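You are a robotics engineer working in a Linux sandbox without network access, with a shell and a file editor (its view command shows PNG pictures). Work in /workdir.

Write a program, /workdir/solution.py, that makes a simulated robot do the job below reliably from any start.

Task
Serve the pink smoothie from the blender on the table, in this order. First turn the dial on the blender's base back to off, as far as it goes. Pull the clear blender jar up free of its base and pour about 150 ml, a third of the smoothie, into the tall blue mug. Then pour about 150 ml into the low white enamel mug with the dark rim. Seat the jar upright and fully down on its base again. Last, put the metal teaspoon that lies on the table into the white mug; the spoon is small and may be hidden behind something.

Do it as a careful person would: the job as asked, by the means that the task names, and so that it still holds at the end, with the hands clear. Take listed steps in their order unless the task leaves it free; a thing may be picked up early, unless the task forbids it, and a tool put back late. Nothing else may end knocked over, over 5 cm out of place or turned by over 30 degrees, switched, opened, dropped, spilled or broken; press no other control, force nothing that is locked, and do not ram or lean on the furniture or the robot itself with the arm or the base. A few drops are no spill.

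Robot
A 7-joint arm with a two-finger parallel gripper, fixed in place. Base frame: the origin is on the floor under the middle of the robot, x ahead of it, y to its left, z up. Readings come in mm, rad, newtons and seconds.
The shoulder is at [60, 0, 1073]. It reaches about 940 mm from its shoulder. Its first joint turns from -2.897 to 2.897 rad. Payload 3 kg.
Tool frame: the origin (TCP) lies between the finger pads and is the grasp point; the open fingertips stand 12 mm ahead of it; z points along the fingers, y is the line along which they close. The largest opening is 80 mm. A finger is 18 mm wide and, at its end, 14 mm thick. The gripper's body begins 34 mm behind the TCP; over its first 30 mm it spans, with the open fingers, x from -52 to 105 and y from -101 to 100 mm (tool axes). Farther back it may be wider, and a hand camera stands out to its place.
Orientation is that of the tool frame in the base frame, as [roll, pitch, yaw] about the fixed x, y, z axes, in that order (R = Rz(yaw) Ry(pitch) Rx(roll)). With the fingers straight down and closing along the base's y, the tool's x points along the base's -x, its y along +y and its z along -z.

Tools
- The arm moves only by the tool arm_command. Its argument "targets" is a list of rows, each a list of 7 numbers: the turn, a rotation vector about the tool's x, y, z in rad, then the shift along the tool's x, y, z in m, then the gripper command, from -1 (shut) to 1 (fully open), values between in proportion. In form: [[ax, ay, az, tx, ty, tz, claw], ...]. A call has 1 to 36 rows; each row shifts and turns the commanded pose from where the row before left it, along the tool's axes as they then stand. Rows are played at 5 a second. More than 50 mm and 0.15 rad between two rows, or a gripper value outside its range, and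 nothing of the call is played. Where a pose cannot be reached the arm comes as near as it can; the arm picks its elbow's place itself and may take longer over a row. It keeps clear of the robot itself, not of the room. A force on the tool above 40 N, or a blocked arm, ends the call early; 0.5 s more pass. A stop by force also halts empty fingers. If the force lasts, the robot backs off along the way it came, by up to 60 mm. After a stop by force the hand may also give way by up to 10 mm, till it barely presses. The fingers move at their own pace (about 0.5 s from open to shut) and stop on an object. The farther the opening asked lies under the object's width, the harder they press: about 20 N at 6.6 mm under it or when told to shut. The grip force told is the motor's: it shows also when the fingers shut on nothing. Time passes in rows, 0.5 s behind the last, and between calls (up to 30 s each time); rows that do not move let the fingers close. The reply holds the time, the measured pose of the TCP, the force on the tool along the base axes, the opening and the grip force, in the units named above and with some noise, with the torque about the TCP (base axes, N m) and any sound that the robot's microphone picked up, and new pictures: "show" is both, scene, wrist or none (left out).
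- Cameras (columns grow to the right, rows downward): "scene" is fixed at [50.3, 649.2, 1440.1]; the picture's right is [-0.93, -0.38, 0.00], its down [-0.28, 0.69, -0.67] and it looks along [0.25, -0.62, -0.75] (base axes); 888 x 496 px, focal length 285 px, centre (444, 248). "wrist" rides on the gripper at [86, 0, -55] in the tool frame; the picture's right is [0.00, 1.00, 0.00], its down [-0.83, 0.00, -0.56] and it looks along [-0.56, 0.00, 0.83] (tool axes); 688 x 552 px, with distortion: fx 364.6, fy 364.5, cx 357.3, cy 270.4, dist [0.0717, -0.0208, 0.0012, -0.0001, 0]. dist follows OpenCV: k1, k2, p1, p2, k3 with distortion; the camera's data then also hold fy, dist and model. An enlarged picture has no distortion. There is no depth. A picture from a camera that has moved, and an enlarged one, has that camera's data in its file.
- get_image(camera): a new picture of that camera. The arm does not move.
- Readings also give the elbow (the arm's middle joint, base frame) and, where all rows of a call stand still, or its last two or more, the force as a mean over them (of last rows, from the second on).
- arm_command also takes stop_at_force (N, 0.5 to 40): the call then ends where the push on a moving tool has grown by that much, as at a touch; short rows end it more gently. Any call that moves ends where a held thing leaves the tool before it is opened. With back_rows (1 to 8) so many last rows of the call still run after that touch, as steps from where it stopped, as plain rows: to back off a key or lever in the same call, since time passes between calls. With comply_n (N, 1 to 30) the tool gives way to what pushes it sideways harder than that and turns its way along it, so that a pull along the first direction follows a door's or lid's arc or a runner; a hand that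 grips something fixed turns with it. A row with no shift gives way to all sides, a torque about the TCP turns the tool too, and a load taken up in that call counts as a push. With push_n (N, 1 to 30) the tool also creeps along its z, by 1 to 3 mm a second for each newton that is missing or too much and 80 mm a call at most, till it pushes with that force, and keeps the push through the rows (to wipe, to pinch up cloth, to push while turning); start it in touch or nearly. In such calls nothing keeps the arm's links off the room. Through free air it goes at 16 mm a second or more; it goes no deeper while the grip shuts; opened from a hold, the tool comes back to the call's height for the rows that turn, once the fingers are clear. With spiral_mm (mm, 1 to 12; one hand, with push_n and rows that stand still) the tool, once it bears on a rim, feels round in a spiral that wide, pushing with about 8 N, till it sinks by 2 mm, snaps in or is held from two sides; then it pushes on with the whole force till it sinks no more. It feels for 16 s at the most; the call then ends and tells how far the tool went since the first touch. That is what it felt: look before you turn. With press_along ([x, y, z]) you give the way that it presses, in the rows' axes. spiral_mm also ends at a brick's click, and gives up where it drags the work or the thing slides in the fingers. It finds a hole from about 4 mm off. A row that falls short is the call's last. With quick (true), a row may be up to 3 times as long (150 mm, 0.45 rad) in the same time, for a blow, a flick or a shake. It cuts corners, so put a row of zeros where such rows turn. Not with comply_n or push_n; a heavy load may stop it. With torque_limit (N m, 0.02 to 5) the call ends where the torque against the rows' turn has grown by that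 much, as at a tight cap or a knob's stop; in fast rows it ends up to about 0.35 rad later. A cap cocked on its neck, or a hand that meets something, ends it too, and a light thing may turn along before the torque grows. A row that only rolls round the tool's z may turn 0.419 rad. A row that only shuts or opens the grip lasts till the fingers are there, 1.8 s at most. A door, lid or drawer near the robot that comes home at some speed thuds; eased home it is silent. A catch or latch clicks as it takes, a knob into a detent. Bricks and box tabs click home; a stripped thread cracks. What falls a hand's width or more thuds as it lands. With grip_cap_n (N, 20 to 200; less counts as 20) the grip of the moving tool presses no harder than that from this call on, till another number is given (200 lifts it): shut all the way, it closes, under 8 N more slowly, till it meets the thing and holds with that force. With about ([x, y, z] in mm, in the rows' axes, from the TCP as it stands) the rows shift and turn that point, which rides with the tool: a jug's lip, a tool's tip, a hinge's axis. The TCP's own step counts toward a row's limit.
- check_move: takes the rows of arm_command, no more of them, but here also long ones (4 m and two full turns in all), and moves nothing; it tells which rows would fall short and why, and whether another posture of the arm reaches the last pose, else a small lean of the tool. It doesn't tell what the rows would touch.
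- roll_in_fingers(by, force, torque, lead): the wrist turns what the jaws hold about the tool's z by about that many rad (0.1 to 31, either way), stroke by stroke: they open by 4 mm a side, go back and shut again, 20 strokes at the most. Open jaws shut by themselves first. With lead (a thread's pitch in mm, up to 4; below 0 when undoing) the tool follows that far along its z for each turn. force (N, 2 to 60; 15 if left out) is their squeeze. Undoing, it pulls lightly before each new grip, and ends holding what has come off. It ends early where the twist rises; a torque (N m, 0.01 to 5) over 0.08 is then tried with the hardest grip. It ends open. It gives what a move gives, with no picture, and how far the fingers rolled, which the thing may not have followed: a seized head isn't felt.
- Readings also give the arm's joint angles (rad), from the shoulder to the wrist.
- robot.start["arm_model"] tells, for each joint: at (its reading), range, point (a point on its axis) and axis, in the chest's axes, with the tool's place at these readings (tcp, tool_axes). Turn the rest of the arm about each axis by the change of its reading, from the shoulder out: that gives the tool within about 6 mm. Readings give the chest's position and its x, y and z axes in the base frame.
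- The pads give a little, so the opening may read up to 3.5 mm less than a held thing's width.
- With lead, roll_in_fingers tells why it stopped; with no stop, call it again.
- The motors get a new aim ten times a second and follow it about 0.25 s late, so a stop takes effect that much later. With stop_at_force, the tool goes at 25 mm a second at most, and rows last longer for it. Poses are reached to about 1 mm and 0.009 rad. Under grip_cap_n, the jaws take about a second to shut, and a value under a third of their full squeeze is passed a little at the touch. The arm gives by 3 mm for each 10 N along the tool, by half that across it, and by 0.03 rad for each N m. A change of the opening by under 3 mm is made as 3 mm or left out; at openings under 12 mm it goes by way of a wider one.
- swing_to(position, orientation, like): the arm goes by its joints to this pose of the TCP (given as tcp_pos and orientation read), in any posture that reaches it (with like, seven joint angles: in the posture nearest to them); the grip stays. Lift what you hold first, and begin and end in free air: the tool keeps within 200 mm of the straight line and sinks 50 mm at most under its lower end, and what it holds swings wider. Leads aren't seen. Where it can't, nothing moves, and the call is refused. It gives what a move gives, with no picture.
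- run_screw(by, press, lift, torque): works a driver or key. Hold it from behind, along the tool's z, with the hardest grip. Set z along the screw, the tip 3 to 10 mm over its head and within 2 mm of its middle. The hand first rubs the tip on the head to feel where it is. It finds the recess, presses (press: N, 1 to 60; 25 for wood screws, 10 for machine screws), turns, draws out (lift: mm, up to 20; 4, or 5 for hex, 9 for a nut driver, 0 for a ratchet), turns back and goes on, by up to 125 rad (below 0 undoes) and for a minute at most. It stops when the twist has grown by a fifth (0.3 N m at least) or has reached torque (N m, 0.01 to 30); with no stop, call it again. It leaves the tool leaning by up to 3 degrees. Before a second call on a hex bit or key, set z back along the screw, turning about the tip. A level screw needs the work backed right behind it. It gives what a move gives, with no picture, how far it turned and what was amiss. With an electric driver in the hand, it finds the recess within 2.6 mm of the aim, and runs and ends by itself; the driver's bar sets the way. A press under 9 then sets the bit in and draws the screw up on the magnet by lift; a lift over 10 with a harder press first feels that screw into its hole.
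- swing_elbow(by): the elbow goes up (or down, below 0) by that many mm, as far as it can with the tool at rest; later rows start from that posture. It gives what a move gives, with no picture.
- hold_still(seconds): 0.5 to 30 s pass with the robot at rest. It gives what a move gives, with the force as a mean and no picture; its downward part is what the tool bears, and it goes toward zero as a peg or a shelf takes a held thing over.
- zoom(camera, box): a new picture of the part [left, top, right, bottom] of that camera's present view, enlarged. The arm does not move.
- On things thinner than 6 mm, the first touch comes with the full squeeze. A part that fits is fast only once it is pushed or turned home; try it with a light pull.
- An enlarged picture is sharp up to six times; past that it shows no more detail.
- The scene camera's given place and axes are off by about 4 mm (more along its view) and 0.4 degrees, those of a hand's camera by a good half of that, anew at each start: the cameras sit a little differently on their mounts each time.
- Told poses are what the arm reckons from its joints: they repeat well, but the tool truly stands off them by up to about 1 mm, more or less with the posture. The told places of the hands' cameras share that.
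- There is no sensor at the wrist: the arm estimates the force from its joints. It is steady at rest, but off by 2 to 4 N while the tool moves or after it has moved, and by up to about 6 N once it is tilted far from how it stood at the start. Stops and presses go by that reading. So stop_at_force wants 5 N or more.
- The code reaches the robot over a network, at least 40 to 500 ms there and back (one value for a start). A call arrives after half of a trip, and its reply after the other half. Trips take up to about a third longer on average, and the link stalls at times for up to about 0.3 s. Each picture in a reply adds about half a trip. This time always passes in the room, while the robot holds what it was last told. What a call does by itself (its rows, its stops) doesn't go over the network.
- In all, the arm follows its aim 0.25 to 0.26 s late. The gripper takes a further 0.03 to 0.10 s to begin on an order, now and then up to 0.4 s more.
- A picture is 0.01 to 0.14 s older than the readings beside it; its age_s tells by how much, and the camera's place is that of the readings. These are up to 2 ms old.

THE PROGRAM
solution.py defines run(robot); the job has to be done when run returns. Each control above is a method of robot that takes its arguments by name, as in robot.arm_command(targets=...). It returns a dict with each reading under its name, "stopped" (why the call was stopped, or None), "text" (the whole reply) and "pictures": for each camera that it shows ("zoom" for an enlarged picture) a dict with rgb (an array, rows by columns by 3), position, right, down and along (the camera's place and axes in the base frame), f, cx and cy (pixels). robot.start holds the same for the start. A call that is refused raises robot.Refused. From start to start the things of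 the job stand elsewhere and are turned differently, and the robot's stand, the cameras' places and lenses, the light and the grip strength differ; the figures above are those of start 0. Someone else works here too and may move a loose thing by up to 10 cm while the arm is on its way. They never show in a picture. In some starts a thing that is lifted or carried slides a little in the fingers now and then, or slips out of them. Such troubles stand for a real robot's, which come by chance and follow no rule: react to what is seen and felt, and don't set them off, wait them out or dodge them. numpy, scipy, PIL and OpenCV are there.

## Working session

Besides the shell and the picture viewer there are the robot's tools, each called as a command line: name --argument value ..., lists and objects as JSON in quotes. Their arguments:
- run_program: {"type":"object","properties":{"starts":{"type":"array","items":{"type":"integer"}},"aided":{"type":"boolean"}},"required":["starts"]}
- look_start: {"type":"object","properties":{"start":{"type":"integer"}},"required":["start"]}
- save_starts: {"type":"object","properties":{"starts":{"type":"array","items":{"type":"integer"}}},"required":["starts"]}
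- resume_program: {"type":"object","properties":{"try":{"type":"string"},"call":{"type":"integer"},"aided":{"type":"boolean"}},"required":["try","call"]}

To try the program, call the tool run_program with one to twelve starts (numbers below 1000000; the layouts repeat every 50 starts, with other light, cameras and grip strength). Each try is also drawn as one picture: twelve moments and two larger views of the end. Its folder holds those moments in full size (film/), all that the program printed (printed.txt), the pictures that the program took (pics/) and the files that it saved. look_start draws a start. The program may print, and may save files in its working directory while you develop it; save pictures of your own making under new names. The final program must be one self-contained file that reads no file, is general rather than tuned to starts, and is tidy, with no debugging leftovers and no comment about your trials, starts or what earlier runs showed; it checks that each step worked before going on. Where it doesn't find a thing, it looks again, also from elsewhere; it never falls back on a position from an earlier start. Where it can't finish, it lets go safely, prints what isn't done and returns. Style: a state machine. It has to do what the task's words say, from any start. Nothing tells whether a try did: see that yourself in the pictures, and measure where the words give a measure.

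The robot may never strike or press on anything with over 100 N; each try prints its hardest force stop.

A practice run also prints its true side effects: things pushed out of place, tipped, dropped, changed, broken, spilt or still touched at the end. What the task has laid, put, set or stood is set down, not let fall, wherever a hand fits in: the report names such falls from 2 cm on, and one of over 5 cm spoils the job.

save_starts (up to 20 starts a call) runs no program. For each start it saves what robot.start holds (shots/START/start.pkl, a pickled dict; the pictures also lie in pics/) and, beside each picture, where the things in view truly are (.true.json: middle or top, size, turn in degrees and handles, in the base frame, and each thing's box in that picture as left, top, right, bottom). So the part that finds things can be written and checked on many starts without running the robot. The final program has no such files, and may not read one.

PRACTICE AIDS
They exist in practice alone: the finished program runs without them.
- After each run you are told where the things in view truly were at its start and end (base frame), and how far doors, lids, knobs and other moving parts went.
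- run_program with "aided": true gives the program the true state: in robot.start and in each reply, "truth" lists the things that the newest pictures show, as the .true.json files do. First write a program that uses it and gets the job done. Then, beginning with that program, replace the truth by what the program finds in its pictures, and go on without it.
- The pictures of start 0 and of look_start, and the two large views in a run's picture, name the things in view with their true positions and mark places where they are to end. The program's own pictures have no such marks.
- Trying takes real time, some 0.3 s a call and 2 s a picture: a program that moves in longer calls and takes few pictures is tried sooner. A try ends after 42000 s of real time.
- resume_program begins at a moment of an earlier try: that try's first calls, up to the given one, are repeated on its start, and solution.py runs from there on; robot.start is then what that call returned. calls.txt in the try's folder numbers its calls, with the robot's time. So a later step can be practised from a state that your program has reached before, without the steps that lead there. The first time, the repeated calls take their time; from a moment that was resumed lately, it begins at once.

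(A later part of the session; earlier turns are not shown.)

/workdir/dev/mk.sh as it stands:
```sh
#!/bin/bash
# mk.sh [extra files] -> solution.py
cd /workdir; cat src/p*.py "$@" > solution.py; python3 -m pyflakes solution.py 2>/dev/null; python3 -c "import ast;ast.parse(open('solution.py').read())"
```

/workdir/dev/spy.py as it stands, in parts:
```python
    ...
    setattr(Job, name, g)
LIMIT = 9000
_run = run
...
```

```bash
cd /workdir; sed -n 1,270p src/p40_find.py; cat src/p50_paths.py
```

```text
# ---------------------------------------------------------------- finding things

@dataclass(eq=False)
class Mug:
    name: str
    height: float
    radius: float
    bore: float
    floor: float
    handle_width: float
    at: np.ndarray = None
    handle: float = None
    home: np.ndarray = None  # where it belongs, while it is set aside
    lift: float = 0.0  # how high it is carried there
    served: float = 0.0  # ml
    stained: bool = False

    @property
    def top(self):
        return self.at + UP * self.height


def peaks(places, scores, least, spacing=50, count=3):
    """The best places that lie apart from each other, with their scores."""
    found, scores = [], scores.copy()
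    while len(found) < count and len(scores) and scores.max() > least:
        k = scores.argmax()
        found.append((places[k], scores[k]))
        scores[apart(places, places[k]) < spacing] = -np.inf
    return found


def tint(rgb):
    return (rgb[..., 0] - rgb[..., 1]) / (rgb[..., 0] + 10)


def pinkness(rgb):
    red, green, blue = np.moveaxis(rgb, -1, 0)
    depth, hue = tint(rgb), (blue - green) / np.maximum(red - green, 5)
    return ramp(depth, 0.06, 0.22) * ramp(depth, 0.65, 0.55) * ramp(hue, -0.3, -0.1) * ramp(red, 40, 70)


def spot_smoothie(picture):
    """Rough places of the blender, by the pink in its jar."""
    places = grid(UP * (TABLE + 185), 1000, 6)
    pink = picture.sample(places, pinkness(picture.blurred(1))) * picture.shows(places, past_fingers=False)
    score = 1.4 * cv2.blur(pink, (13, 13)) - 1.4 * cv2.blur(pink, (45, 45))
    score[apart(places, UP) < 250] = 0
    return [(at - UP * 185, s) for at, s in peaks(places.reshape(-1, 3), score.ravel(), 0.4, 120)]


def fit_smoothie(pictures, near, reach=30):
    """The axis of the upright jar and the level in it, from the smoothie's outline; also the fit's quality."""
    maps = [pinkness(p.blurred(0.7 * p.scale(near + UP * 190))) for p in pictures]

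    def score(guess, gap=0.8):
        level = guess[..., 2:]
        axis = guess * [1, 1, 0] + UP * (TABLE + SEAT)
        total = 0
        for picture, pink in zip(pictures, maps):
            away = bearing(near - picture.eye)
            ways = heading(away + np.r_[np.linspace(-75, 75, 15), [-100, 100] * 3])
            height = np.concatenate([level.repeat(15, -1), level * np.repeat([0.9, 0.8, 0.7], 2)], -1)[..., None]
            inner, outer = (picture.sample(axis[..., None, :] + UP * height + ways * (bore(height) + s), pink)
                            for s in (-gap, gap))
            total = total + np.sqrt(np.maximum(inner - outer, 0)).mean(-1)
        return total / len(pictures)

    guesses = np.array([grid(near * [1, 1, 0] + UP * level, reach, 2.5) for level in np.arange(20, 100, 2.5)])
    guesses = guesses.reshape(-1, 3)
    best, quality = refine(score, guesses[score(guesses, 2.5).argmax()], [1.5] * 3)
    return np.r_[best[:2], TABLE], best[2], quality


def fit_level(picture, foot, near):
    """The level in the upright jar near a guess, by the smoothie's far edge in a close view."""
    pink = pinkness(picture.blurred(0.5 * picture.scale(foot + UP * near)))
    steps = np.linspace(-5, 5, 101)
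    levels = near + steps[:, None, None]
    ways = heading(bearing(foot - picture.eye) + np.r_[np.linspace(-70, -18, 10), np.linspace(18, 70, 10)])
    edge = foot + UP * levels + ways * bore(levels)
    below, above = (picture.sample(edge + UP * s, pink) for s in (-0.8, 0.8))
    score = (np.sqrt(np.maximum(below - above, 0)) * picture.shows(edge)).mean(1)
    return near + steps[score.argmax()] if score.max() > 0.25 else near


def rim_score(picture, mug, near, gap, by_colour):
    """A function that tells how much places look like the middle of this mug's rim."""
    colour = np.log(picture.blurred(0.4 * gap * picture.scale(near)) + 12)
    light, blue = colour.mean(-1), colour[..., 2] - colour[..., 0]
    layers = np.dstack([light, blue - np.median(blue[light > np.percentile(light, 60)])])
    ways = circle(40)

    def step(contrast):
        return np.maximum(contrast, 0) / (np.abs(contrast) + 0.08)

    def score(centres):
        def ring(radius):
            return np.moveaxis(picture.sample(centres[..., None, :] + ways * radius, layers), -1, 0)

        if mug.name == 'white':
            inner, rim, outer = ring(41.2 - gap), ring(42.5), ring(43.8 + gap)
            votes = step(inner[0] - rim[0]) * (0.6 + 0.4 * step(outer[0] - rim[0]))
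            return (votes * (0.5 + 0.5 * ramp(rim[1] - inner[1], 0, 0.08))).mean(-1)
        wall, inner, rim, outer = ring(30), ring(35.6 - gap), ring(35.6 + gap), ring(39 + gap)
        votes = 0.7 * step(rim[0] - inner[0]) + 0.3 * step(np.abs(rim - outer).sum(0))
        blue_enough = ramp(np.median(wall[1], -1), 0.02, 0.12) * ramp(rim[1].mean(-1), -0.02, 0.04)
        return votes.mean(-1) * (0.6 + 0.4 * blue_enough if by_colour else 1)

    return score


def spot_mug(picture, mug, near, reach, least=0.3, tinted=False):
    """Places where the mug may stand, the likeliest first, with the quality of each."""
    near = near + UP * mug.height
    gap = max(0.8, 1.2 / picture.scale(near))
    places = grid(near, reach, 2.5).reshape(-1, 3)
    places = places[picture.shows(places, past_fingers=False)]
    rough, fine = (rim_score(picture, mug, near, g, not (tinted or mug.stained)) for g in (gap + 1, gap))
    scores = np.concatenate([rough(part) for part in np.array_split(places, len(places) // 8000 + 1)])
    found = [refine(lambda xy: fine(np.r_[xy, near[2]]), at[:2], [1, 1]) for at, _ in peaks(places, scores, 0.15)]
    return sorted([(np.r_[xy, TABLE], s) for xy, s in found if s > least], key=lambda f: -f[1])


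def find_handle(picture, mug):
    """The way that a mug's handle points, from a view from above; None if that is unclear."""
    ways = np.arange(0, 360, 1.0)
    colour = picture.blurred(0.5 * picture.scale(mug.top))
    colour = colour / np.percentile(colour, 70, axis=(0, 1))

    def bar(radii):
        spokes, across = mug.top - UP * 15 + heading(ways)[:, None] * radii[:, None], heading(ways + 90)[:, None]
        light, score = ramp(picture.sample(spokes, colour).mean(-1), 0.3, 0.45), 1
        for side in (1, -1):
            inner, outer, farther = (picture.sample(spokes + across * side * (mug.handle_width / 2 + s), colour)
                                     for s in (-1.2, 1.2, 3.6))
            edge = np.abs(inner - outer).sum(-1) - 2 * np.abs(outer - farther).sum(-1)
            score = score * (np.sqrt(ramp(edge, 0.02, 0.5)) * light).mean(1)
        return score

    score = np.maximum(bar(np.linspace(49, 65, 9)) - bar(np.linspace(78, 90, 7)), 0)
    best = bearing((heading(ways) * (score[:, None] >= 0.8 * score.max())).sum(0))
    return best if score.max() > 0.05 + 1.5 * score[np.abs(wrap(ways - best)) > 20].max() else None


def fit_serving(picture, mug):
    """The ml in a mug, by the far edge of the smoothie in a slanted view; None if no such edge shows."""
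    colour = picture.blurred(0.3 * picture.scale(mug.top))
    ways = heading(bearing(mug.at - picture.eye) + np.linspace(-50, 50, 25))
    levels = np.arange(mug.floor + 4, mug.height - 8, 0.25)
    within, inner, outer = (picture.sample(mug.at + UP * levels[:, None, None] + ways * (mug.bore + s), colour)
                            for s in (-3, -0.5, 0.5))
    score = np.median(np.log((inner[..., 0] + 12) / (outer[..., 0] + 12)) + 2 * np.abs(tint(inner) - tint(outer)), 1)
    score *= np.median(tint(within), 1) > 0.15
    return np.pi * mug.bore ** 2 * (levels[score.argmax()] - mug.floor) / 1000 if score.max() > 0.08 else None


def table_behind(pictures, room, places, near, covered=()):
    """How the table looks behind a grid of places in each picture, next to the bare table round another place.

    Gives its light, its edges, its colour, and where it is in sight and not covered by some cylinders.
    """
    layers = [np.multiply.outer((1, 0, 0, 0), np.ones(places.shape[:-1]))]
    for picture in pictures:
        around = near + circle(48) * np.array([70, 100, 130])[:, None, None]
        around = around[picture.shows(around)]
        if len(around) > 40:
            light = picture.blurred(1.2).mean(-1) + 12
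            light /= np.percentile(picture.sample(around, light), 65)
            edges = cv2.dilate(np.hypot(*np.gradient(light)).astype(np.float32), None)
            colour = np.log(picture.blurred(2) + 12) @ np.float32([1, -2, 1])
            colour -= np.median(picture.sample(around, colour))
            eye = picture.eye
            feet = eye + (places - eye) * (eye[2] - TABLE) / (eye[2] - places[..., 2:])
            seen = picture.shows(feet) & room.in_sight(eye, feet, margin=5)
            if covered:
                seen &= to_cylinders(feet + UP, covered) > 6
            layers.append([*(picture.sample(feet, layer) for layer in (light, edges, colour)), seen])
    return np.array(layers, np.float32).swapaxes(0, 1)


def spot_litter(light, edges, colour, seen):
    """How little places on the table look bare: 0 if bare, 1 if not or unseen, and a little for a faint film."""
    odd = np.maximum(ramp(np.abs(np.log(light)), 0.45, 0.8), ramp(edges / light, 0.025, 0.06))
    views = seen.sum(0) + 0.01
    film = ramp(cv2.blur((colour * seen).sum(0) / views, (5, 5)), 0.006, 0.014)
    return np.maximum(((odd * seen).sum(0) + 0.01) / views, 0.075 * film)


def spot_clutter(light, edges, _, seen):
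    """Which places over the table lie in an unknown thing, even a clear one: wide patches of edges from every side."""
    busy = ramp(edges, 0.018, 0.04) * (light > 0.45) * seen
    busy = np.array([cv2.morphologyEx(layer, cv2.MORPH_CLOSE, disc(5)) for layer in busy])
    patches = cv2.morphologyEx(np.uint8((busy * seen).sum(0) > 0.45 * seen.sum(0)), cv2.MORPH_OPEN, disc(4))
    _, labels, sizes, _ = cv2.connectedComponentsWithStats(patches)
    return patches * (sizes[labels, cv2.CC_STAT_AREA] > 300)


def dial_pose(blender, way, out=0.0):
    """The middle of the ridge on the dial; x is to the right as seen from the front, and z out of its face."""
    axes = turn(UP, way) @ frame(turn(Y, -5.2) @ X, Y)
    return blender + heading(way) * (102 + np.asarray(out)[..., None]) + UP * 62.1, axes


def redness(rgb):
    red, green, blue = np.moveaxis(rgb, -1, 0)
    return ramp((red - np.maximum(green, blue)) / (red + 40), 0.05, 0.45).astype(np.float32)


def spot_knob(pictures, blender):
    """Ways that the dial may face, the likeliest first: it is dark from every side and has a red mark in front."""
    ways = np.arange(0, 360, 2.0)
    at, axes = dial_pose(blender, ways)
    knob = np.vstack([circle(12) * radius - UP * 13 for radius in (5, 13)])
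    face = np.vstack([circle(36) * radius for radius in (8, 11, 14)])
    knob, face = (at[:, None] + points @ axes.transpose(0, 2, 1) for points in (knob, face))
    dark, views, red = np.zeros(len(ways)), np.full(len(ways), 0.5), np.zeros(len(ways))
    for picture in pictures:
        colour = picture.blurred(0.4 * picture.scale(blender))
        askew = np.where(picture.shows(at), np.abs(wrap(ways - bearing(picture.eye - blender))), 180)
        darkness = ramp(picture.sample(knob, colour).mean(-1), 90, 50).mean(1)
        dark, views = dark + darkness * (askew < 105), views + (askew < 105)
        red = np.maximum(red, picture.sample(face, redness(colour)).max(1) * (askew < 75))
    return [bearing(way) for way, _ in peaks(heading(ways), dark / views * (0.5 + red), 0.15, 0.4)]


def fit_dial(picture, blender, way):
    """The way that the dial faces, how far it stands out, its turn from off, and the quality of this fit."""
    red = redness(picture.blurred(0.4 * picture.scale(dial_pose(blender, way)[0])))
    stroke = np.linspace(Y * 6, Y * 16, 6)
    around = np.vstack([stroke + X * 2.5, stroke - X * 2.5, [Y * 3, Y * 19] * 3])

    def score(guess):
        at, axes = dial_pose(blender, guess[..., 0], guess[..., 1])
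        axes = np.swapaxes(axes @ turn(UP, -guess[..., 2]), -1, -2)
        on, off = (picture.sample(at[..., None, :] + points @ axes, red).mean(-1) for points in (stroke, around))
        return on - off - 0.001 * guess[..., 1] ** 2

    guesses = np.array(list(product(way + np.arange(-24, 24, 0.5), range(-4, 5, 2), range(-10, 91, 5))))
    best, quality = refine(score, guesses[score(guesses).argmax()], [0.4, 1, 3])
    return *best, quality


def spot_jar_handle(pictures, blender):
    """The way that the standing jar faces, which is away from its handle."""
    ways, feet = np.arange(0, 360, 1.5), grid(blender + UP * SEAT, 6, 2).reshape(-1, 3)
    poses = np.repeat(feet, len(ways), 0), turn(UP, np.tile(ways, len(feet)))
    scores = [JarSight(picture, blender + UP * 280).agreement(*poses, 1.0) for picture in pictures]
    return ways[np.reshape(scores, (len(pictures), len(feet), -1)).max(1).sum(0).argmax()]


SPOON_BOWL = 46.5  # from the spoon's middle to that of its bowl


def spoon_outline(grow=0.0):
    """Points round the spoon's handle and round its bowl, as it lies; x runs from the middle toward the bowl."""
    x = np.linspace(-65, 18, 12)
    side = np.column_stack([x, np.interp(x, (-65, -45, 18), (4.5, 4.3, 2.0)) + grow, 0 * x])
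    handle = np.vstack([side, side * [1, -1, 1], [(-69.5 - grow, 0, 0)] * 2])
    bowl = X * SPOON_BOWL + heading(np.linspace(-150, 150, 21)) * [23 + grow, 14.3 + grow, 0]
    return [part + UP * np.interp(part[:, :1], (-50, -30, -10, 18, 30), (2.5, 4, 9.5, 13, 9.5))
            for part in (handle, bowl)]


def spot_spoon(picture, near, reach, least=0.2):
    """Places where the spoon may lie, each with the way its bowl points and a quality."""
    places = grid(near + UP * 8, reach, 1.5)
    view = picture.sample(places, picture.blurred(0.5 * picture.scale(near)))
    table = cv2.medianBlur(view.astype(np.uint8), 35).astype(np.float32)
    odd = np.log(view + 12) - np.log(table + 12)
# ---------------------------------------------------------------- paths for the work

def backed(pose, by):
    """A pose drawn back along the fingers."""
    return pose[0] - pose[1][:, 2] * by, pose[1]


def moved(pose, by):
    return pose[0] + by, pose[1]


def dial_push(dial, angle, slope, gap=0.0):
    """The pose of the shut fingers against the tail of the dial's ridge, when the dial stands at an angle."""
    at, (_, up, out) = dial[0], dial[1].T
    above = turn(out, 22) @ up
    sink = np.radians(slope)
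    facing = frame(-out * np.cos(sink) - above * np.sin(sink), out)
    touch = at - turn(out, -angle) @ up * 12 + turn(out, 90 - angle) @ up * (5 + gap)
    corner = touch + 7 * (above / np.tan(sink) - out)
    return corner - np.cross(above, out) * 14 + facing @ [9, 0, -10], facing


def dial_path(dial, angle, slope):
    """Poses far from the dial, near it, and then along the arc till past its stop."""
    near = dial_push(dial, angle, slope, 8)
    far = moved(near, dial[1][:, 2] * 45 + UP * 110)
    return [far, moved(near, dial[1][:, 2] * 25 + UP * 20), near] + [
        dial_push(dial, a, slope) for a in np.linspace(angle, -12, 5)]


def mug_path(mug, goal, way, side, lift):
    """Poses that pinch a mug's rim on one side, set the mug down at a goal and leave it."""
    pinch = mug.top + heading(way) * (mug.radius - 2) - UP * 5, frame(-UP, heading(way + 90 * side))
    there = moved(pinch, goal - mug.at)
    return [moved(pinch, UP * 70), pinch, moved(pinch, UP * lift),
            moved(there, UP * lift), there, moved(there, UP * 70)]


DEPTH = -3.0  # of the handle's bar out of the pads' middle; so it has further to slide before it is lost
PINCH = np.array([BAR - DEPTH, 0, 125.0])  # where the jar is held, in its frame
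LIFT_TILT = 21.5  # tipped this far, the jar props its handle's lower corner on the hand
CARRY_HEIGHT = 200.0  # of the jar's lowest point over the table
JAR_SKIN = np.vstack([np.c_[circle(8) * 38 + UP * 12, [14] * 8], [(0, 0, 58, 60), (0, 0, 105, 64), (0, 0, 150, 67)],
                      np.c_[circle(10) * 56 + UP * 190, [13] * 10], np.c_[circle(16) * 68 + UP * 217, [7] * 16]])


def pinching(jar, pinch, way, lean):
    """The tool's pose with its pads at a place on the jar, its fingers along a way and raised by a lean."""
    facing = turn(UP, way) @ turn(Y, -lean) @ frame(X, UP)
    return backed((jar[0] + jar[1] @ pinch, facing), 3)


def rocking_path(seat, way, pinch, tilts, leans):
    """The tool's poses while the jar rocks on its seat from one tilt to another and the tool's lean changes too."""
    return [pinching(rocked(seat, way, tilt), pinch, way, lean)
            for tilt, lean in zip(np.linspace(*tilts, 5), np.linspace(*leans, 5))]


def lift_path(seat, way, lean, tilt=0.0):
    """Poses beside the jar, before its handle, on it, while the jar tips, and with the jar lifted."""
    last = max(tilt, LIFT_TILT)
    rocking = rocking_path(seat, way, PINCH, (tilt, last), (lean, propped_lean(PINCH[2], DEPTH) - last))
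    back = -heading(way)
    beside = seat + back * 207 + UP * 185, frame(-back, UP)
    return [beside, moved(rocking[0], back * 45), *rocking, moved(rocking[-1], back * 3 + UP * (CARRY_HEIGHT - SEAT))]


def lip_rise(tilt):
    """The height of the tipped jar's lip over its lowest point."""
    return (turn(Y, tilt) @ (LIP - X * wall(0)))[2]


def carried(stance):
    """The jar's pose for a stance: its lip's x and y, its lowest point's height over the table, its way and tilt."""
    x, y, low, way, tilt = stance
    axes = jar_axes(way, tilt)
    return np.array([x, y, TABLE + low + lip_rise(tilt)]) - axes @ LIP, axes


def stance_of(jar):
    foot, axes = jar
    lip, tilt = foot + axes @ LIP, np.degrees(np.arccos(axes[2, 2]))
    return np.array([*lip[:2], lip[2] - TABLE - lip_rise(tilt), bearing(axes[:, 0]), tilt])


def stances_through(stances, count):
    """So many stances on each leg from one stance to the next; the wrist, far behind the lip, goes straight."""
    def shifted(stance, by):
        return stance + np.r_[heading(stance[3]) * by, 0, 0]

    stances = np.array(stances)
    stances[:, 3] = np.unwrap(stances[:, 3], period=360)
    wrists = [shifted(stance, -400) for stance in stances]
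    return [shifted(s, 400) for a, b in zip(wrists, wrists[1:]) for s in np.linspace(a, b, count + 1)[1:]]


def holding(jar, hold):
    """The tool's pose for a pose of the jar, with the jar held so in the tool's frame."""
    facing = jar[1] @ hold[1].T
    return jar[0] - facing @ hold[0], facing


def squared(hold):
    """The same hold, with the round jar's x across the line of the pinch, so that the pinch stays level."""
    return hold[0], frame(hold[1][:, 2], np.cross(hold[1][:, 2], Y))


def over_mug(mug, way, tilt, onset, short=12.0, aside=0.0):
    """The stance for pouring; before the flow sets in, the jar's foot stays as high as it is then."""
    lip = mug.at - heading(way) * short + heading(way + 90) * aside
    return np.array([*lip[:2], mug.height + 22 - lip_rise(max(tilt, onset)), way, tilt])


def pour_stances(mug, way, onset, last):
    """Stances high over a mug, for a look at it, ready to pour, at the onset of the flow and at its end."""
    look = over_mug(mug, way, onset - 11, onset, 25, 50) + [0, 0, 15, 0, 0]
    return [np.r_[mug.at[:2], CARRY_HEIGHT, way, 50], look,
            *(over_mug(mug, way, tilt, onset) for tilt in (onset - 5, onset, last))]


def smoothie_volume(tilt, level):
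    """The ml in the tipped jar under a surface that lies so high over the middle of its foot."""
    z, x = np.meshgrid(np.arange(18.5, JAR_HEIGHT), np.arange(-74.5, 75))
    depth = level - z * np.cos(np.radians(tilt)) + x * np.sin(np.radians(tilt))
    return (2 * np.sqrt(np.maximum(bore(z) ** 2 - x ** 2, 0)) * ramp(depth, -0.5, 0.5)).sum() / 1000


def kept_at(tilt):
    """The ml that stay in the jar at a tilt; the thick smoothie stands a little over the lip."""
    return smoothie_volume(tilt, (turn(Y, tilt) @ (LIP - X * 3))[2] + np.interp(tilt, (74.5, 79), (3.0, 2.25)))


def tilt_that_keeps(volume):
    return brentq(lambda tilt: kept_at(tilt) - np.clip(volume, 30, 800), 40, 100, xtol=0.01)


def in_tool(skin, hold):
    """Spheres round a thing, in the frame of the tool that holds it so."""
    return np.column_stack([hold[0] + skin[:, :3] @ hold[1].T, skin[:, 3]])


SPOON_SKIN = np.array([(x, 0, 8, r) for x, r in ((-64, 6), (-40, 6), (-15, 6), (10, 6), (35, 14), (56, 14))], float)


def spoon_pinch(place, lean, side):
    """The pose that pinches the spoon's handle, in the frame of the lying spoon.

    The hand leans toward the handle's end; its camera is over the bowl (side 1) or away from it (side -1).
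    """
    facing = turn(Y, -lean) @ frame(-UP, X * side)
    return backed((X * place + UP * 9 * np.sin(np.radians(lean)), facing), 12)


def spoon_pick_path(at, way, grip):
    """Poses down to the handle of the lying spoon."""
    tcp, facing = spoon_pinch(*grip)
    pose = at + turn(UP, way) @ tcp, turn(UP, way) @ facing
    return [moved(pose, UP * 150), moved(pose, UP * 30), pose]


def spoon_drag_path(spot, shift, spin, way, lean, side):
    """Poses that bring the shut fingertips down on a spot of the spoon, shift and spin it, and leave it."""
    tcp, facing = spoon_pinch(9 * np.cos(np.radians(lean)) * np.sign(lean), lean, side)
    press, there = ((at + turn(UP, w) @ tcp + UP * 0.5, turn(UP, w) @ facing)
                    for at, w in ((spot, way), (spot + shift, way + spin)))
    return [moved(press, UP * 110), moved(press, UP * 19), press, there, moved(there, UP * 110)]


def bowed_path(start, end, bow):
    """Poses from one to another on a bow, whose middle lies so far off the straight line."""
    spin, _ = offset(start, end)
    return [(start[0] + (end[0] - start[0]) * s + bow * np.sin(np.pi * s) ** 0.7,
             start[1] @ Rot.from_rotvec(spin * s).as_matrix()) for s in np.linspace(0.1, 1, 10)]


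def spoon_load(grip):
    tcp, facing = spoon_pinch(*grip)
    return in_tool(SPOON_SKIN, (-tcp @ facing, facing.T))


def spoon_drop_path(mug, way, slope, grip):
    """Poses with the spoon's tip high over a mug, near its floor, just over it, and with the hand drawn back."""
    axes = turn(UP, way) @ turn(Y, slope)
    tip = mug.at + heading(way) * 0.62 * (90 - slope) + UP * (mug.floor + 4)
    tcp, facing = spoon_pinch(*grip)
    pose = tip + axes @ (tcp - X * 70), axes @ facing
    return [moved(pose, UP * (mug.height + 30)), moved(pose, UP * 20), pose, moved(backed(pose, 30), UP * 70)]
```

```bash
cd /workdir; cat src/p60_look.py src/p75_spoon.py
```

```text
# ---------------------------------------------------------------- looking round

class Table:
    """What is known of the things on the table, and the looks that tell it."""

    def __init__(self, arm):
        self.arm, self.room = arm, arm.room
        self.blender = None  # the foot of its axis
        self.level = None  # of the smoothie over the jar's foot, before any is poured
        self.smoothie = None  # ml in the jar
        self.knobs = []  # ways that the dial may face
        self.dial, self.dial_angle = None, None
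        self.jar_way, self.jar_views = None, []
        self.blue = Mug('blue', height=125, radius=39, bore=34.3, floor=5, handle_width=10)
        self.white = Mug('white', height=80, radius=43, bore=39, floor=3, handle_width=12.6)
        self.mugs = self.blue, self.white
        self.spoon = None  # its middle, and the way its bowl points
        self.spoon_marks = []  # cylinders round wherever it has been seen
        self.views = []  # the latest overviews
        self.wide_view, self.close_view = None, None  # of the thing that was last looked at

    @property
    def front(self):
        """The way from the blender to the robot."""
        return bearing(-self.blender)

    def note_blender(self, dial_way):
        at = self.blender
        self.room.put('blender', *[(at + heading(dial_way + k) * 50, 48, 0, 62) for k in (45, 135, 225, 315)],
                      (at, 83, 0, 85), (at, 72, 0, 108), (at, 65, 0, 156), (at + heading(dial_way) * 86, 20, 40, 82))
        self.room.clear_ground('blender', at, 95)
        self.room.clear_ground('dial', at + heading(dial_way) * 150, 110)

    def note_level(self, level):
        self.level, self.smoothie = level, smoothie_volume(0, level)

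    def note_jar(self, way):
        at, self.jar_way = self.blender, way
        self.room.put('jar', (at, 66, SEAT, 300), (at, 75, 300, SEAT + JAR_HEIGHT),
                      (at - heading(way) * 90, 25, 180, 340))
        self.room.clear_ground('jar', at - heading(way) * 400, 300)

    def note_mug(self, mug):
        handle = [(mug.at, 78)] if mug.handle is None else [(mug.at + heading(mug.handle) * r, 12) for r in (50, 67)]
        self.room.put(mug.name, (mug.at, mug.radius + 1, 0, mug.height), *[(*h, 0, mug.height - 10) for h in handle])
        self.room.clear_ground(mug.name, mug.at, 90)

    def note_spoon(self, at, way):
        self.spoon = at, way
        self.spoon_marks += [(*(at + heading(way) * x)[:2], 17, TABLE, TABLE + 20) for x in SPOON_SKIN[:, 0]]
        self.room.clear_ground('spoon', at, 200)

    def blender_guesses(self):
        """Rough places of the blender: first from where the arm stands, then from a sweep round the robot."""
        def spotted(pictures):
            found = sorted((f for p in pictures for f in spot_smoothie(p)), key=lambda f: -f[1])
            return [at for at, quality in found if quality > 0.6 and apart(at, UP) < 950][:2]

        yield from spotted([self.arm.picture('scene'), self.arm.picture()])
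        for way in (45, -10, 100, -65, 150, -120):
            eyes = [heading(way) * out + UP * (TABLE + 620) for out in (400, 480)]
            if self.arm.aim(heading(way) * 650 + UP * (TABLE + 185), eyes):
                yield from spotted([self.arm.picture()])

    def side_view(self, near, side):
        """A close view of the blender from one side; None if there is no room for it."""
        eyes = [near + heading(bearing(-near) + side + d) * 300 + UP * 520 for d in (0, -15, 15)]
        return self.arm.close_up(near + UP * 190, 210) if self.arm.aim(near + UP * 190, eyes, (0, 1, 1)) else None

    def look_at_blender(self, near, sides):
        """Takes the measure of the blender and its jar from some sides; tells whether it is there."""
        views = []
        for side in sides:
            view = self.side_view(near, side)
            if view:
                found = [at for at, _ in spot_smoothie(view) if apart(at, near) < 130]
                if not found:
                    return False
                near, views = found[0], views + [view]
        if len(views) < 2:
            return False
        at, level, quality = fit_smoothie(views, near, 45)
        knobs = spot_knob(views, at)
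        if quality < 0.25 or not knobs:
            return False
        self.blender, self.knobs, self.jar_views = at, knobs, views
        self.note_level(level)
        self.note_blender(knobs[0])
        self.note_jar(spot_jar_handle(views, at))
        return True

    def find_jar_handle(self, sides):
        self.jar_views += filter(None, (self.side_view(self.blender, side) for side in sides))
        if not self.jar_views:
            raise Trouble('the jar is not in sight')
        self.note_jar(spot_jar_handle(self.jar_views, self.blender))

    def overviews(self, sides, out):
        views = []
        for side in sides:
            spot = self.blender + heading(self.front + side) * out
            if self.arm.aim(spot, [spot + UP * 570 + heading(self.front) * s for s in (1, 60, 120)], (0, 0.5, 1)):
                views.append(self.arm.picture())
        return views

    def search(self, spot, examine):
        """Looks closely at the likeliest places in the last overviews, then in new ones, then in wider ones."""
        for sides, out in ((None, 0), ((0, -65, 65), 220), ((0, -45, 45, -95, 95, -140, 140), 320)):
            if sides:
                self.views = self.overviews(sides, out)
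            found = [(f[0], f[-1]) for view in self.views for f in spot(view)]
            likely = peaks(np.array([at for at, _ in found]), np.array([q for _, q in found]), 0.0, 60)
            if any(examine(at) for at, _ in likely):
                return True
        return False

    def look_down(self, target, height):
        """Sets the camera over a target, or as nearly over it as there is room."""
        eyes = np.vstack([heading(self.front), circle(6) * 70, circle(6) * 130]) + target + UP * height
        return self.arm.aim(target, list(eyes), np.repeat((0, 2, 4), (1, 6, 6)))

    def spot_mug(self, picture, mug, near, reach, least, tinted=False):
        """Sightings of a mug that leave room for the blender and the other mug."""
        others = [other.at for other in self.mugs if other is not mug and other.at is not None]
        return [(at, quality) for at, quality in spot_mug(picture, mug, near, reach, least, tinted)
                if apart(at, self.blender) > 110 and all(apart(at, other) > 60 for other in others)]

    def look_at_mug(self, mug, near):
        """Takes the measure of a mug from above; tells whether it stands near a place."""
        for _ in range(3):
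            if not self.look_down(near + UP * mug.height, 280):
                return False
            wide = self.arm.picture()
            found = self.spot_mug(wide, mug, near, 130, 0.4)
            if not found:
                return False
            near, aimed = found[0][0], near
            if apart(near, aimed) < 30:
                close = self.arm.close_up(near + UP * mug.height, 95)
                found = self.spot_mug(close, mug, near, 12, 0.45)
                if not found:
                    return False
                same = mug.at is not None and apart(mug.at, found[0][0]) < 8
                mug.at = found[0][0]
                handle = find_handle(close, mug)
                mug.handle = mug.handle if handle is None and same else handle
                self.note_mug(mug)
                self.wide_view, self.close_view = wide, close
                return True
        return False

    def confirm_mug(self, mug):
        """Makes sure, from where the hand is, that a mug still stands where it was seen; gives its place."""
        found = self.spot_mug(self.arm.close_up(mug.top, 70), mug, mug.at, 10, 0.45)
        if not found or apart(found[0][0], mug.at) > 8:
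            raise Trouble(f'the {mug.name} mug is no longer there')
        return found[0][0]

    def find_mug(self, mug):
        if mug.at is not None and self.look_at_mug(mug, mug.at):
            return
        if not self.search(lambda view: self.spot_mug(view, mug, self.blender, 520, 0.25),
                           lambda at: self.look_at_mug(mug, at)):
            raise Missing(f'the {mug.name} mug is not in sight')

    def measure_serving(self, mug):
        """The ml in a mug, from a slanted view; None if that is unclear."""
        slant = 0.55 * 2 * mug.bore / (mug.height - 40)
        eyes = [mug.top + unit(UP + way * min(slant, 0.7)) * 270 for way in circle(12)]
        eyes = [eye for eye in eyes if self.room.in_sight(eye, mug.top, (mug.name,), 40)]
        if not self.arm.aim(mug.top, eyes):
            return None
        picture = self.arm.close_up(mug.top, 70)
        found = self.spot_mug(picture, mug, mug.at, 12, 0.4)
        return fit_serving(picture, replace(mug, at=found[0][0])) if found else None

    def read_dial(self):
        """Finds the dial's pose and how far it stands from off."""
        for way in self.knobs:
            at = dial_pose(self.blender, way)[0]
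            eyes = [(at + turn(heading(way + side - 90), rise) @ heading(way + side) * 340,
                     abs(side) / 20 + abs(rise - 45) / 15) for side in range(-70, 71, 10) for rise in (40, 50, 60, 70)]
            eyes = [eye for eye in eyes if self.room.in_sight(eye[0], at + heading(way) * 6, margin=1)]
            eyes = sorted(eyes, key=lambda eye: eye[1])[:10]
            if eyes and self.arm.aim(at, *zip(*eyes)):
                way, out, angle, quality = fit_dial(self.arm.close_up(at, 60), self.blender, way)
                if quality > 0.5:
                    self.knobs, self.dial, self.dial_angle = [way], dial_pose(self.blender, way, out), angle
                    self.note_blender(way)
                    return
        raise Trouble('the dial is not in sight')

    def litter_map(self, centre, radius, own_parts):
        """A function that tells how little bare the table is within a radius of places, but for a thing's own parts."""
        places = grid(centre, 320, 4)
        odd = spot_litter(*table_behind(self.views + [self.wide_view], self.room, places, centre))
        odd[to_cylinders(places + UP, own_parts) < 8] = 0
        return map_reader(places, cv2.filter2D(odd, -1, disc(radius / 4) / disc(radius / 4).sum()))

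    @contextmanager
    def minding_clutter(self, centre):
        """Keeps clear of the unknown things that the latest pictures show round a place."""
        places = grid(centre + UP * 60, 320, 4)
        pictures = self.views + [self.wide_view]
        patches = spot_clutter(*table_behind(pictures, self.room, places, centre, self.spoon_marks))
        inside, outside = (np.minimum(cv2.distanceTransform(p, cv2.DIST_L2, 5), 100) for p in (patches, 1 - patches))
        self.room.clutter = map_reader(places, 4 * (inside - outside) + 10)
        try:
            yield
        finally:
            self.room.clutter = None

    def parking_places(self, mug, arm_spheres):
        """Bare places for a mug that are clear of the arm at work, the best first, each with the lift it takes."""
        self.find_mug(mug)
        goals = grid(mug.at, 260, 8).reshape(-1, 3)
        ways = mug.at + np.linspace(0.2, 1, 11)[:, None, None] * (goals - mug.at)
        on_way = self.litter_map(mug.at, 48, self.room.things[mug.name][:1])(ways)
        parts = np.array(self.room.things[mug.name])
        shifted = (goals - mug.at) * [1, 1, 0]
        clear = (to_cylinders(arm_spheres[:, :3] - shifted[:, None], parts) - arm_spheres[:, 3]).min(1)
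        with self.minding_clutter(mug.at), self.room.without(mug.name):
            gaps = [self.room.to_things(ways - mug.at + [x, y, TABLE + 50]) - radius for x, y, radius, *_ in parts]
        free = np.min(gaps, (0, 1))
        cost = apart(goals, mug.at) + 2000 * on_way[-1] + 300 * on_way.max(0)
        cost += np.interp(free, (0, 10, 30), (400, 120, 0))
        fit = (clear > 24) & (free > 0) & (on_way[-1] < 0.1)
        return [(goal, 12 if on_way[:, apart(goals, goal).argmin()].max() < 0.08 else 19)
                for goal, _ in peaks(goals[fit], -cost[fit], -np.inf, 40, 14)]

    def look_at_spoon(self, near, least=0.68):
        """Takes the measure of the spoon from above; tells whether it lies near a place."""
        if not self.look_down(near, 330):
            return False
        self.wide_view = self.arm.picture()
        found = spot_spoon(self.arm.close_up(near, 170), near, 170, 0.35)
        for at, way, _ in found[:2]:
            at, way, quality = fit_spoon(self.arm.close_up(at, 95), at, way)
            if quality > least:
                self.note_spoon(at, way)
                return True
        return False

    def find_spoon(self):
        if self.spoon and self.look_at_spoon(self.spoon[0], 0.61):
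            return
        middle = self.blender + heading(self.front) * 100
        if not self.search(lambda view: spot_spoon(view, middle, 420), self.look_at_spoon):
            raise Missing('the spoon is not in sight')


# ---------------------------------------------------------------- handling the spoon

SPOON_PLACES = {-35: 0, -20: 1.5, -50: 3}  # along the handle, each with the cost of a pinch there
SPOON_GRIPS = list(product(SPOON_PLACES, (0, 8, 16, 30, 42), (1, -1)))  # as for spoon_pinch
FLAT = 'flat things',


class Spoon:
    """Takes the spoon from the table and stands it in the white mug."""

    def __init__(self, table):
        self.table, self.arm, self.room = table, table.arm, table.room
        self.grips = []  # those with which there is room to put it into the mug
        self.barred = set()  # those that have failed where it lies now
        self.tried_at = None
        self.missed_at = np.zeros(3)  # where it did not show from close by; if it is found there again, that misled
        self.grip, self.path = None, None  # by which it was taken
        self.hemmed_in = False  # there was no way to it, so the hand feels its way through a narrower one

    @property
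    def held(self):
        return self.grip is not None and self.arm.width > 1

    @property
    def need(self):
        """The room that the hand needs near the spoon."""
        return -2 if self.hemmed_in else 5

    def minding_clutter(self):
        return nullcontext() if self.hemmed_in else self.table.minding_clutter(self.table.spoon[0])

    def drop_paths(self, grip):
        """Paths that stand the spoon in the mug with the fingertips over the rim."""
        slopes = [slope for slope in (54, 62, 70, 78) if (70 - grip[0]) * np.sin(np.radians(slope)) > 87]
        return [spoon_drop_path(self.table.white, way, slope, grip) for way in range(0, 360, 30) for slope in slopes]

    def low_carry(self, posture, grip):
        """A path from a posture low over the table to the mug, and the path into it; None if there is no room."""
        arm, start = self.arm, [part[0] for part in self.arm.kin.tool_pose(posture[None])]
        aside = heading(bearing((start[0] + self.table.white.at) / 2 - self.table.blender))
        bows = 0 * UP, UP * 50, aside * 50, aside * 50 + UP * 100, aside * 110
        plans = list(product(self.drop_paths(grip), bows))
        carries, which = [bowed_path(start, drop[0], bow) for drop, bow in plans], np.arange(len(plans))
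        with arm.loaded(spoon_load(grip)):
            on_way, traces = arm.rehearse(np.tile(posture, (len(plans), 1)), carries, which)
        with arm.loaded(NO_LOAD):
            margin = np.minimum(on_way - 5, arm.rehearse(traces[:, -1], [drop for drop, _ in plans], which)[0])
        costs = [np.linalg.norm(bow) / 30 + np.linalg.norm(offset(start, drop[0])[0]) for drop, bow in plans]
        best = np.argmin(costs + 60 / np.clip(margin, 0.1, 40))
        return (carries[best], plans[best][0]) if margin[best] > 8 else None

    def go_to_pick(self):
        """Goes over the spoon in a posture that suits the pinch and the way on; gives the grip, or None."""
        arm, (at, way) = self.arm, self.table.spoon
        grips = [grip for grip in self.grips if grip not in self.barred]
        if not grips:
            return None
        which, margin, traces = arm.options([spoon_pick_path(at, way, grip) for grip in grips], FLAT, 24)
        costs = np.array([SPOON_PLACES[place] + abs(lean - 15) / 15 for place, lean, _ in grips])[which]
        fit = [k for k in np.argsort(costs + 60 / np.clip(margin, 1, 30)) if margin[k] > self.need]
        for k in fit[:10] + fit[10::3][:20]:
            costs[k] -= 5 * bool(self.low_carry(traces[k, 0], grips[which[k]]))
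        choice = arm.take(which, margin, traces, costs, self.need)
        return None if choice is None else grips[choice]

    def approach(self, near):
        """Comes down with open fingers, and makes sure that the spoon is still there; tells what stopped the hand."""
        arm, (at, way) = self.arm, self.table.spoon
        arm.opening = 30
        stopped = arm.follow([moved(near, UP * 25)], stop_at_force=12)
        if not stopped and apart(at, self.missed_at) > 8 and glimpse_spoon(arm.picture(), at, way, arm.width) < 0.55:
            self.missed_at = at
            raise Trouble('the spoon is no longer there')
        return stopped

    def pick(self):
        """Pinches the handle by its edges and lifts the spoon; tells whether there was room to do so."""
        arm = self.arm
        if self.barred and apart(self.tried_at, self.table.spoon[0]) > 20:
            self.barred.clear()
        self.tried_at = self.table.spoon[0]
        self.grips = [grip for grip in SPOON_GRIPS if arm.options(self.drop_paths(grip), tries=4)[1].max() > 10]
        if not self.grips:
            raise Trouble('the white mug is out of reach')
        with self.minding_clutter():
            grip = self.go_to_pick()
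        if grip is None:
            return False
        high, near, pinch = self.path = spoon_pick_path(*self.table.spoon, grip)
        with arm.way_back(high):
            stopped = self.approach(near) or arm.follow([near], stop_at_force=12)
            if stopped:
                self.barred |= {grip} if stopped == FELL_SHORT else {g for g in self.grips if g[2] == grip[2]}
                raise Trouble(stopped)
            arm.move([moved(pinch, UP * 5)], stop_at_force=10)
            if arm.touch(pinch) > 4:
                raise Trouble('the fingers met something over the table')
            arm.follow([moved(arm.pose, UP * 0.7)])
            low = arm.pose
            if not 4.5 < arm.grip(0) < 12 or arm.follow([near], speed=40, rest=3) or arm.width < 4.5:
                arm.follow([moved(low, UP * 3)], speed=40)
                arm.grip(30)
                self.barred |= {g for g in self.grips if g[0] <= grip[0]}  # the handle lies lower toward its end
                raise Trouble('the spoon does not lie flat between the fingers')
        self.grip, arm.load = grip, spoon_load(grip)
        arm.follow([high], speed=100)
        return True

    def drags(self, place):
        """Shifts and spins about a place on the spoon that take it over bare table to more room, each with a cost."""
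        at, way = self.table.spoon
        spot, spins = at + heading(way) * place, range(-70, 71, 35) if place == SPOON_BOWL else [0]
        moves = np.array([[x, y, spin] for x, y, _ in grid(0 * UP, 160, 10).reshape(-1, 3) for spin in spins])
        shifts, spins = moves * [1, 1, 0], moves[:, 2]

        def placed(spheres, share):
            return spot + shifts[:, None] * share + (spheres[:, :3] - X * place) @ turn(UP, -(way + spins * share))

        swath = np.stack([placed(SPOON_SKIN, share) for share in np.linspace(0, 1, 7)], 1)
        gaps = self.room.to_things(swath) - SPOON_SKIN[:, 3]
        free = gaps.min((1, 2)) > min(gaps[0, 0].min() - 2, 3)
        odd = self.table.litter_map(spot, 20, self.table.spoon_marks)(swath)
        hands = [in_tool(np.vstack([HAND_SKIN, WRIST_SKIN]), spoon_pinch(*grip)) for grip in self.grips]
        room = np.max([(self.room.to_things(placed(hand, 1)) - hand[:, 3]).min(1) for hand in hands], 0)
        size = apart(shifts, 0 * UP) + np.abs(spins) / 2
        cost = size + 1500 * odd[:, -1].max(1) + 200 * odd.max((1, 2))
        cost += np.interp(room, (-40, 5, 15, 30), (500, 300, 60, 0))
        fit = free & (room > min(room[size.argmin()] + 5, 25)) & (size > 15) & (odd[:, -1].max(1) < 0.2)
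        drags = [(move * [1, 1, 0], move[2], -score) for move, score in peaks(moves[fit], -cost[fit], -np.inf, 30, 20)]
        return [(shift, spin, cost + 300 * (not self.can_pick(spot + shift - heading(way + spin) * place, way + spin)))
                for shift, spin, cost in drags]

    def can_pick(self, at, way):
        return self.arm.options([spoon_pick_path(at, way, grip) for grip in self.grips], FLAT, 6)[1].max() > 10

    def go_over(self, place):
        """Goes to the start of a drag by a place on the spoon; gives its path and its goal, or None."""
        arm, (at, way) = self.arm, self.table.spoon
        spot = at + heading(way) * place
        hands = [(way + skew, lean, side) for skew in range(0, 360, 15) for lean in (0, 12, 25, 35, 45)
                 for side in (1, -1) if place == SPOON_BOWL or lean == 0 or abs(skew % 180 - 90) > 20]
        margin = arm.options([spoon_drag_path(spot, 0 * UP, 0, *hand)[:3] for hand in hands], FLAT, 6)[1]
        margin = margin.reshape(len(hands), -1).max(1)
        plans = list(product(self.drags(place), [hands[k] for k in np.argsort(-margin)[:24] if margin[k] > self.need]))
        paths = [spoon_drag_path(spot, shift, spin, *hand) for (shift, spin, _), hand in plans]
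        choice = arm.go_to_start(paths, [drag[2] / 20 for drag, _ in plans], FLAT, self.need)
        if choice is None:
            return None
        shift, spin, _ = plans[choice][0]
        return paths[choice], (spot + shift - heading(way + spin) * place, way + spin)

    def drag(self):
        """Draws the spoon out of a tight spot with the shut fingertips; tells whether there was room to do so."""
        arm = self.arm
        self.barred.clear()
        with self.minding_clutter():
            plan = next(filter(None, map(self.go_over, (SPOON_BOWL, 0, -25, -45, -58))), None)
        if plan is None:
            return False
        (high, near, press, there, clear), goal = plan
        with arm.way_back(high):
            if self.approach(near):
                raise Trouble('the hand was stopped over the spoon')
            arm.grip(0)
            arm.move([near], stop_at_force=12)
            if not 1.5 < arm.touch(press, 6) < 17:
                raise Trouble('the fingers missed the spoon')
        lift = UP * (arm.pose[0][2] - press[0][2] - 1.5)
        self.table.spoon = goal
        arm.follow([moved(press, lift)])
        arm.follow([moved(there, lift)], spin=20, stop_at_force=18)
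        arm.move([moved(arm.pose, clear[0] - there[0])], speed=100)
        self.hemmed_in = False
        return True

    def carry(self):
        """Takes the spoon over the mug, low over the table if there is room; gives the path into the mug."""
        arm, plan = self.arm, self.low_carry(self.arm.joints, self.grip)
        if plan:
            arm.move(plan[0])
            return plan[1]
        paths = self.drop_paths(self.grip)
        with arm.loaded(NO_LOAD):
            options = arm.options(paths, tries=24)
        choice = arm.take(*options, need=5)
        if choice is None:
            raise Trouble('there is no room to put the spoon in')
        return paths[choice]

    def put_in(self, wary):
        arm, mug = self.arm, self.table.white
        if not self.held:
            raise Trouble('the spoon slipped out')
        high, near, down, clear = self.carry()
        with arm.way_back(high):
            arm.move([near], stop_at_force=12)
            if wary and glimpse_mug(arm.close_up(mug.top, 70), mug) < 0.12:
                raise Trouble('the white mug does not show under the spoon')
        arm.follow([down], speed=15, stop_at_force=7)
        self.let_go()
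        arm.follow([backed(arm.pose, 30), clear], speed=80)

    def let_go(self):
        self.arm.grip(28)
        self.grip, self.arm.load = None, NO_LOAD

    def lay_back(self):
        """Lays a spoon that is still in the hand back where it lay."""
        if self.held and self.arm.go_to_start([self.path], ignore=FLAT, need=-20, tries=40) is not None:
            high, near, pinch = self.path
            self.arm.follow([near], speed=80)
            self.arm.touch(moved(pinch, UP))
            self.let_go()
            self.arm.follow([high], speed=100)
```

```bash
cd /workdir; sed -i 's/^LIMIT = 9000/LIMIT = 20000/' dev/spy.py; dev/mk.sh dev/spy.py; tail -5 solution.py; awk 'length>120' src/*.py; mkdir -p keep/src_040; cp src/* keep/src_040
```

```text
trace(Arm, 'touch', lambda a, r, *x: round(r, 1))
trace(Jar, 'tip', lambda j, r, m, *a: (m.name, a, j.stance, m.served))
_gs = glimpse_spoon
def glimpse_spoon(*a):
    r = _gs(*a); print('   > glimpse_spoon %.2f' % r); return r
```

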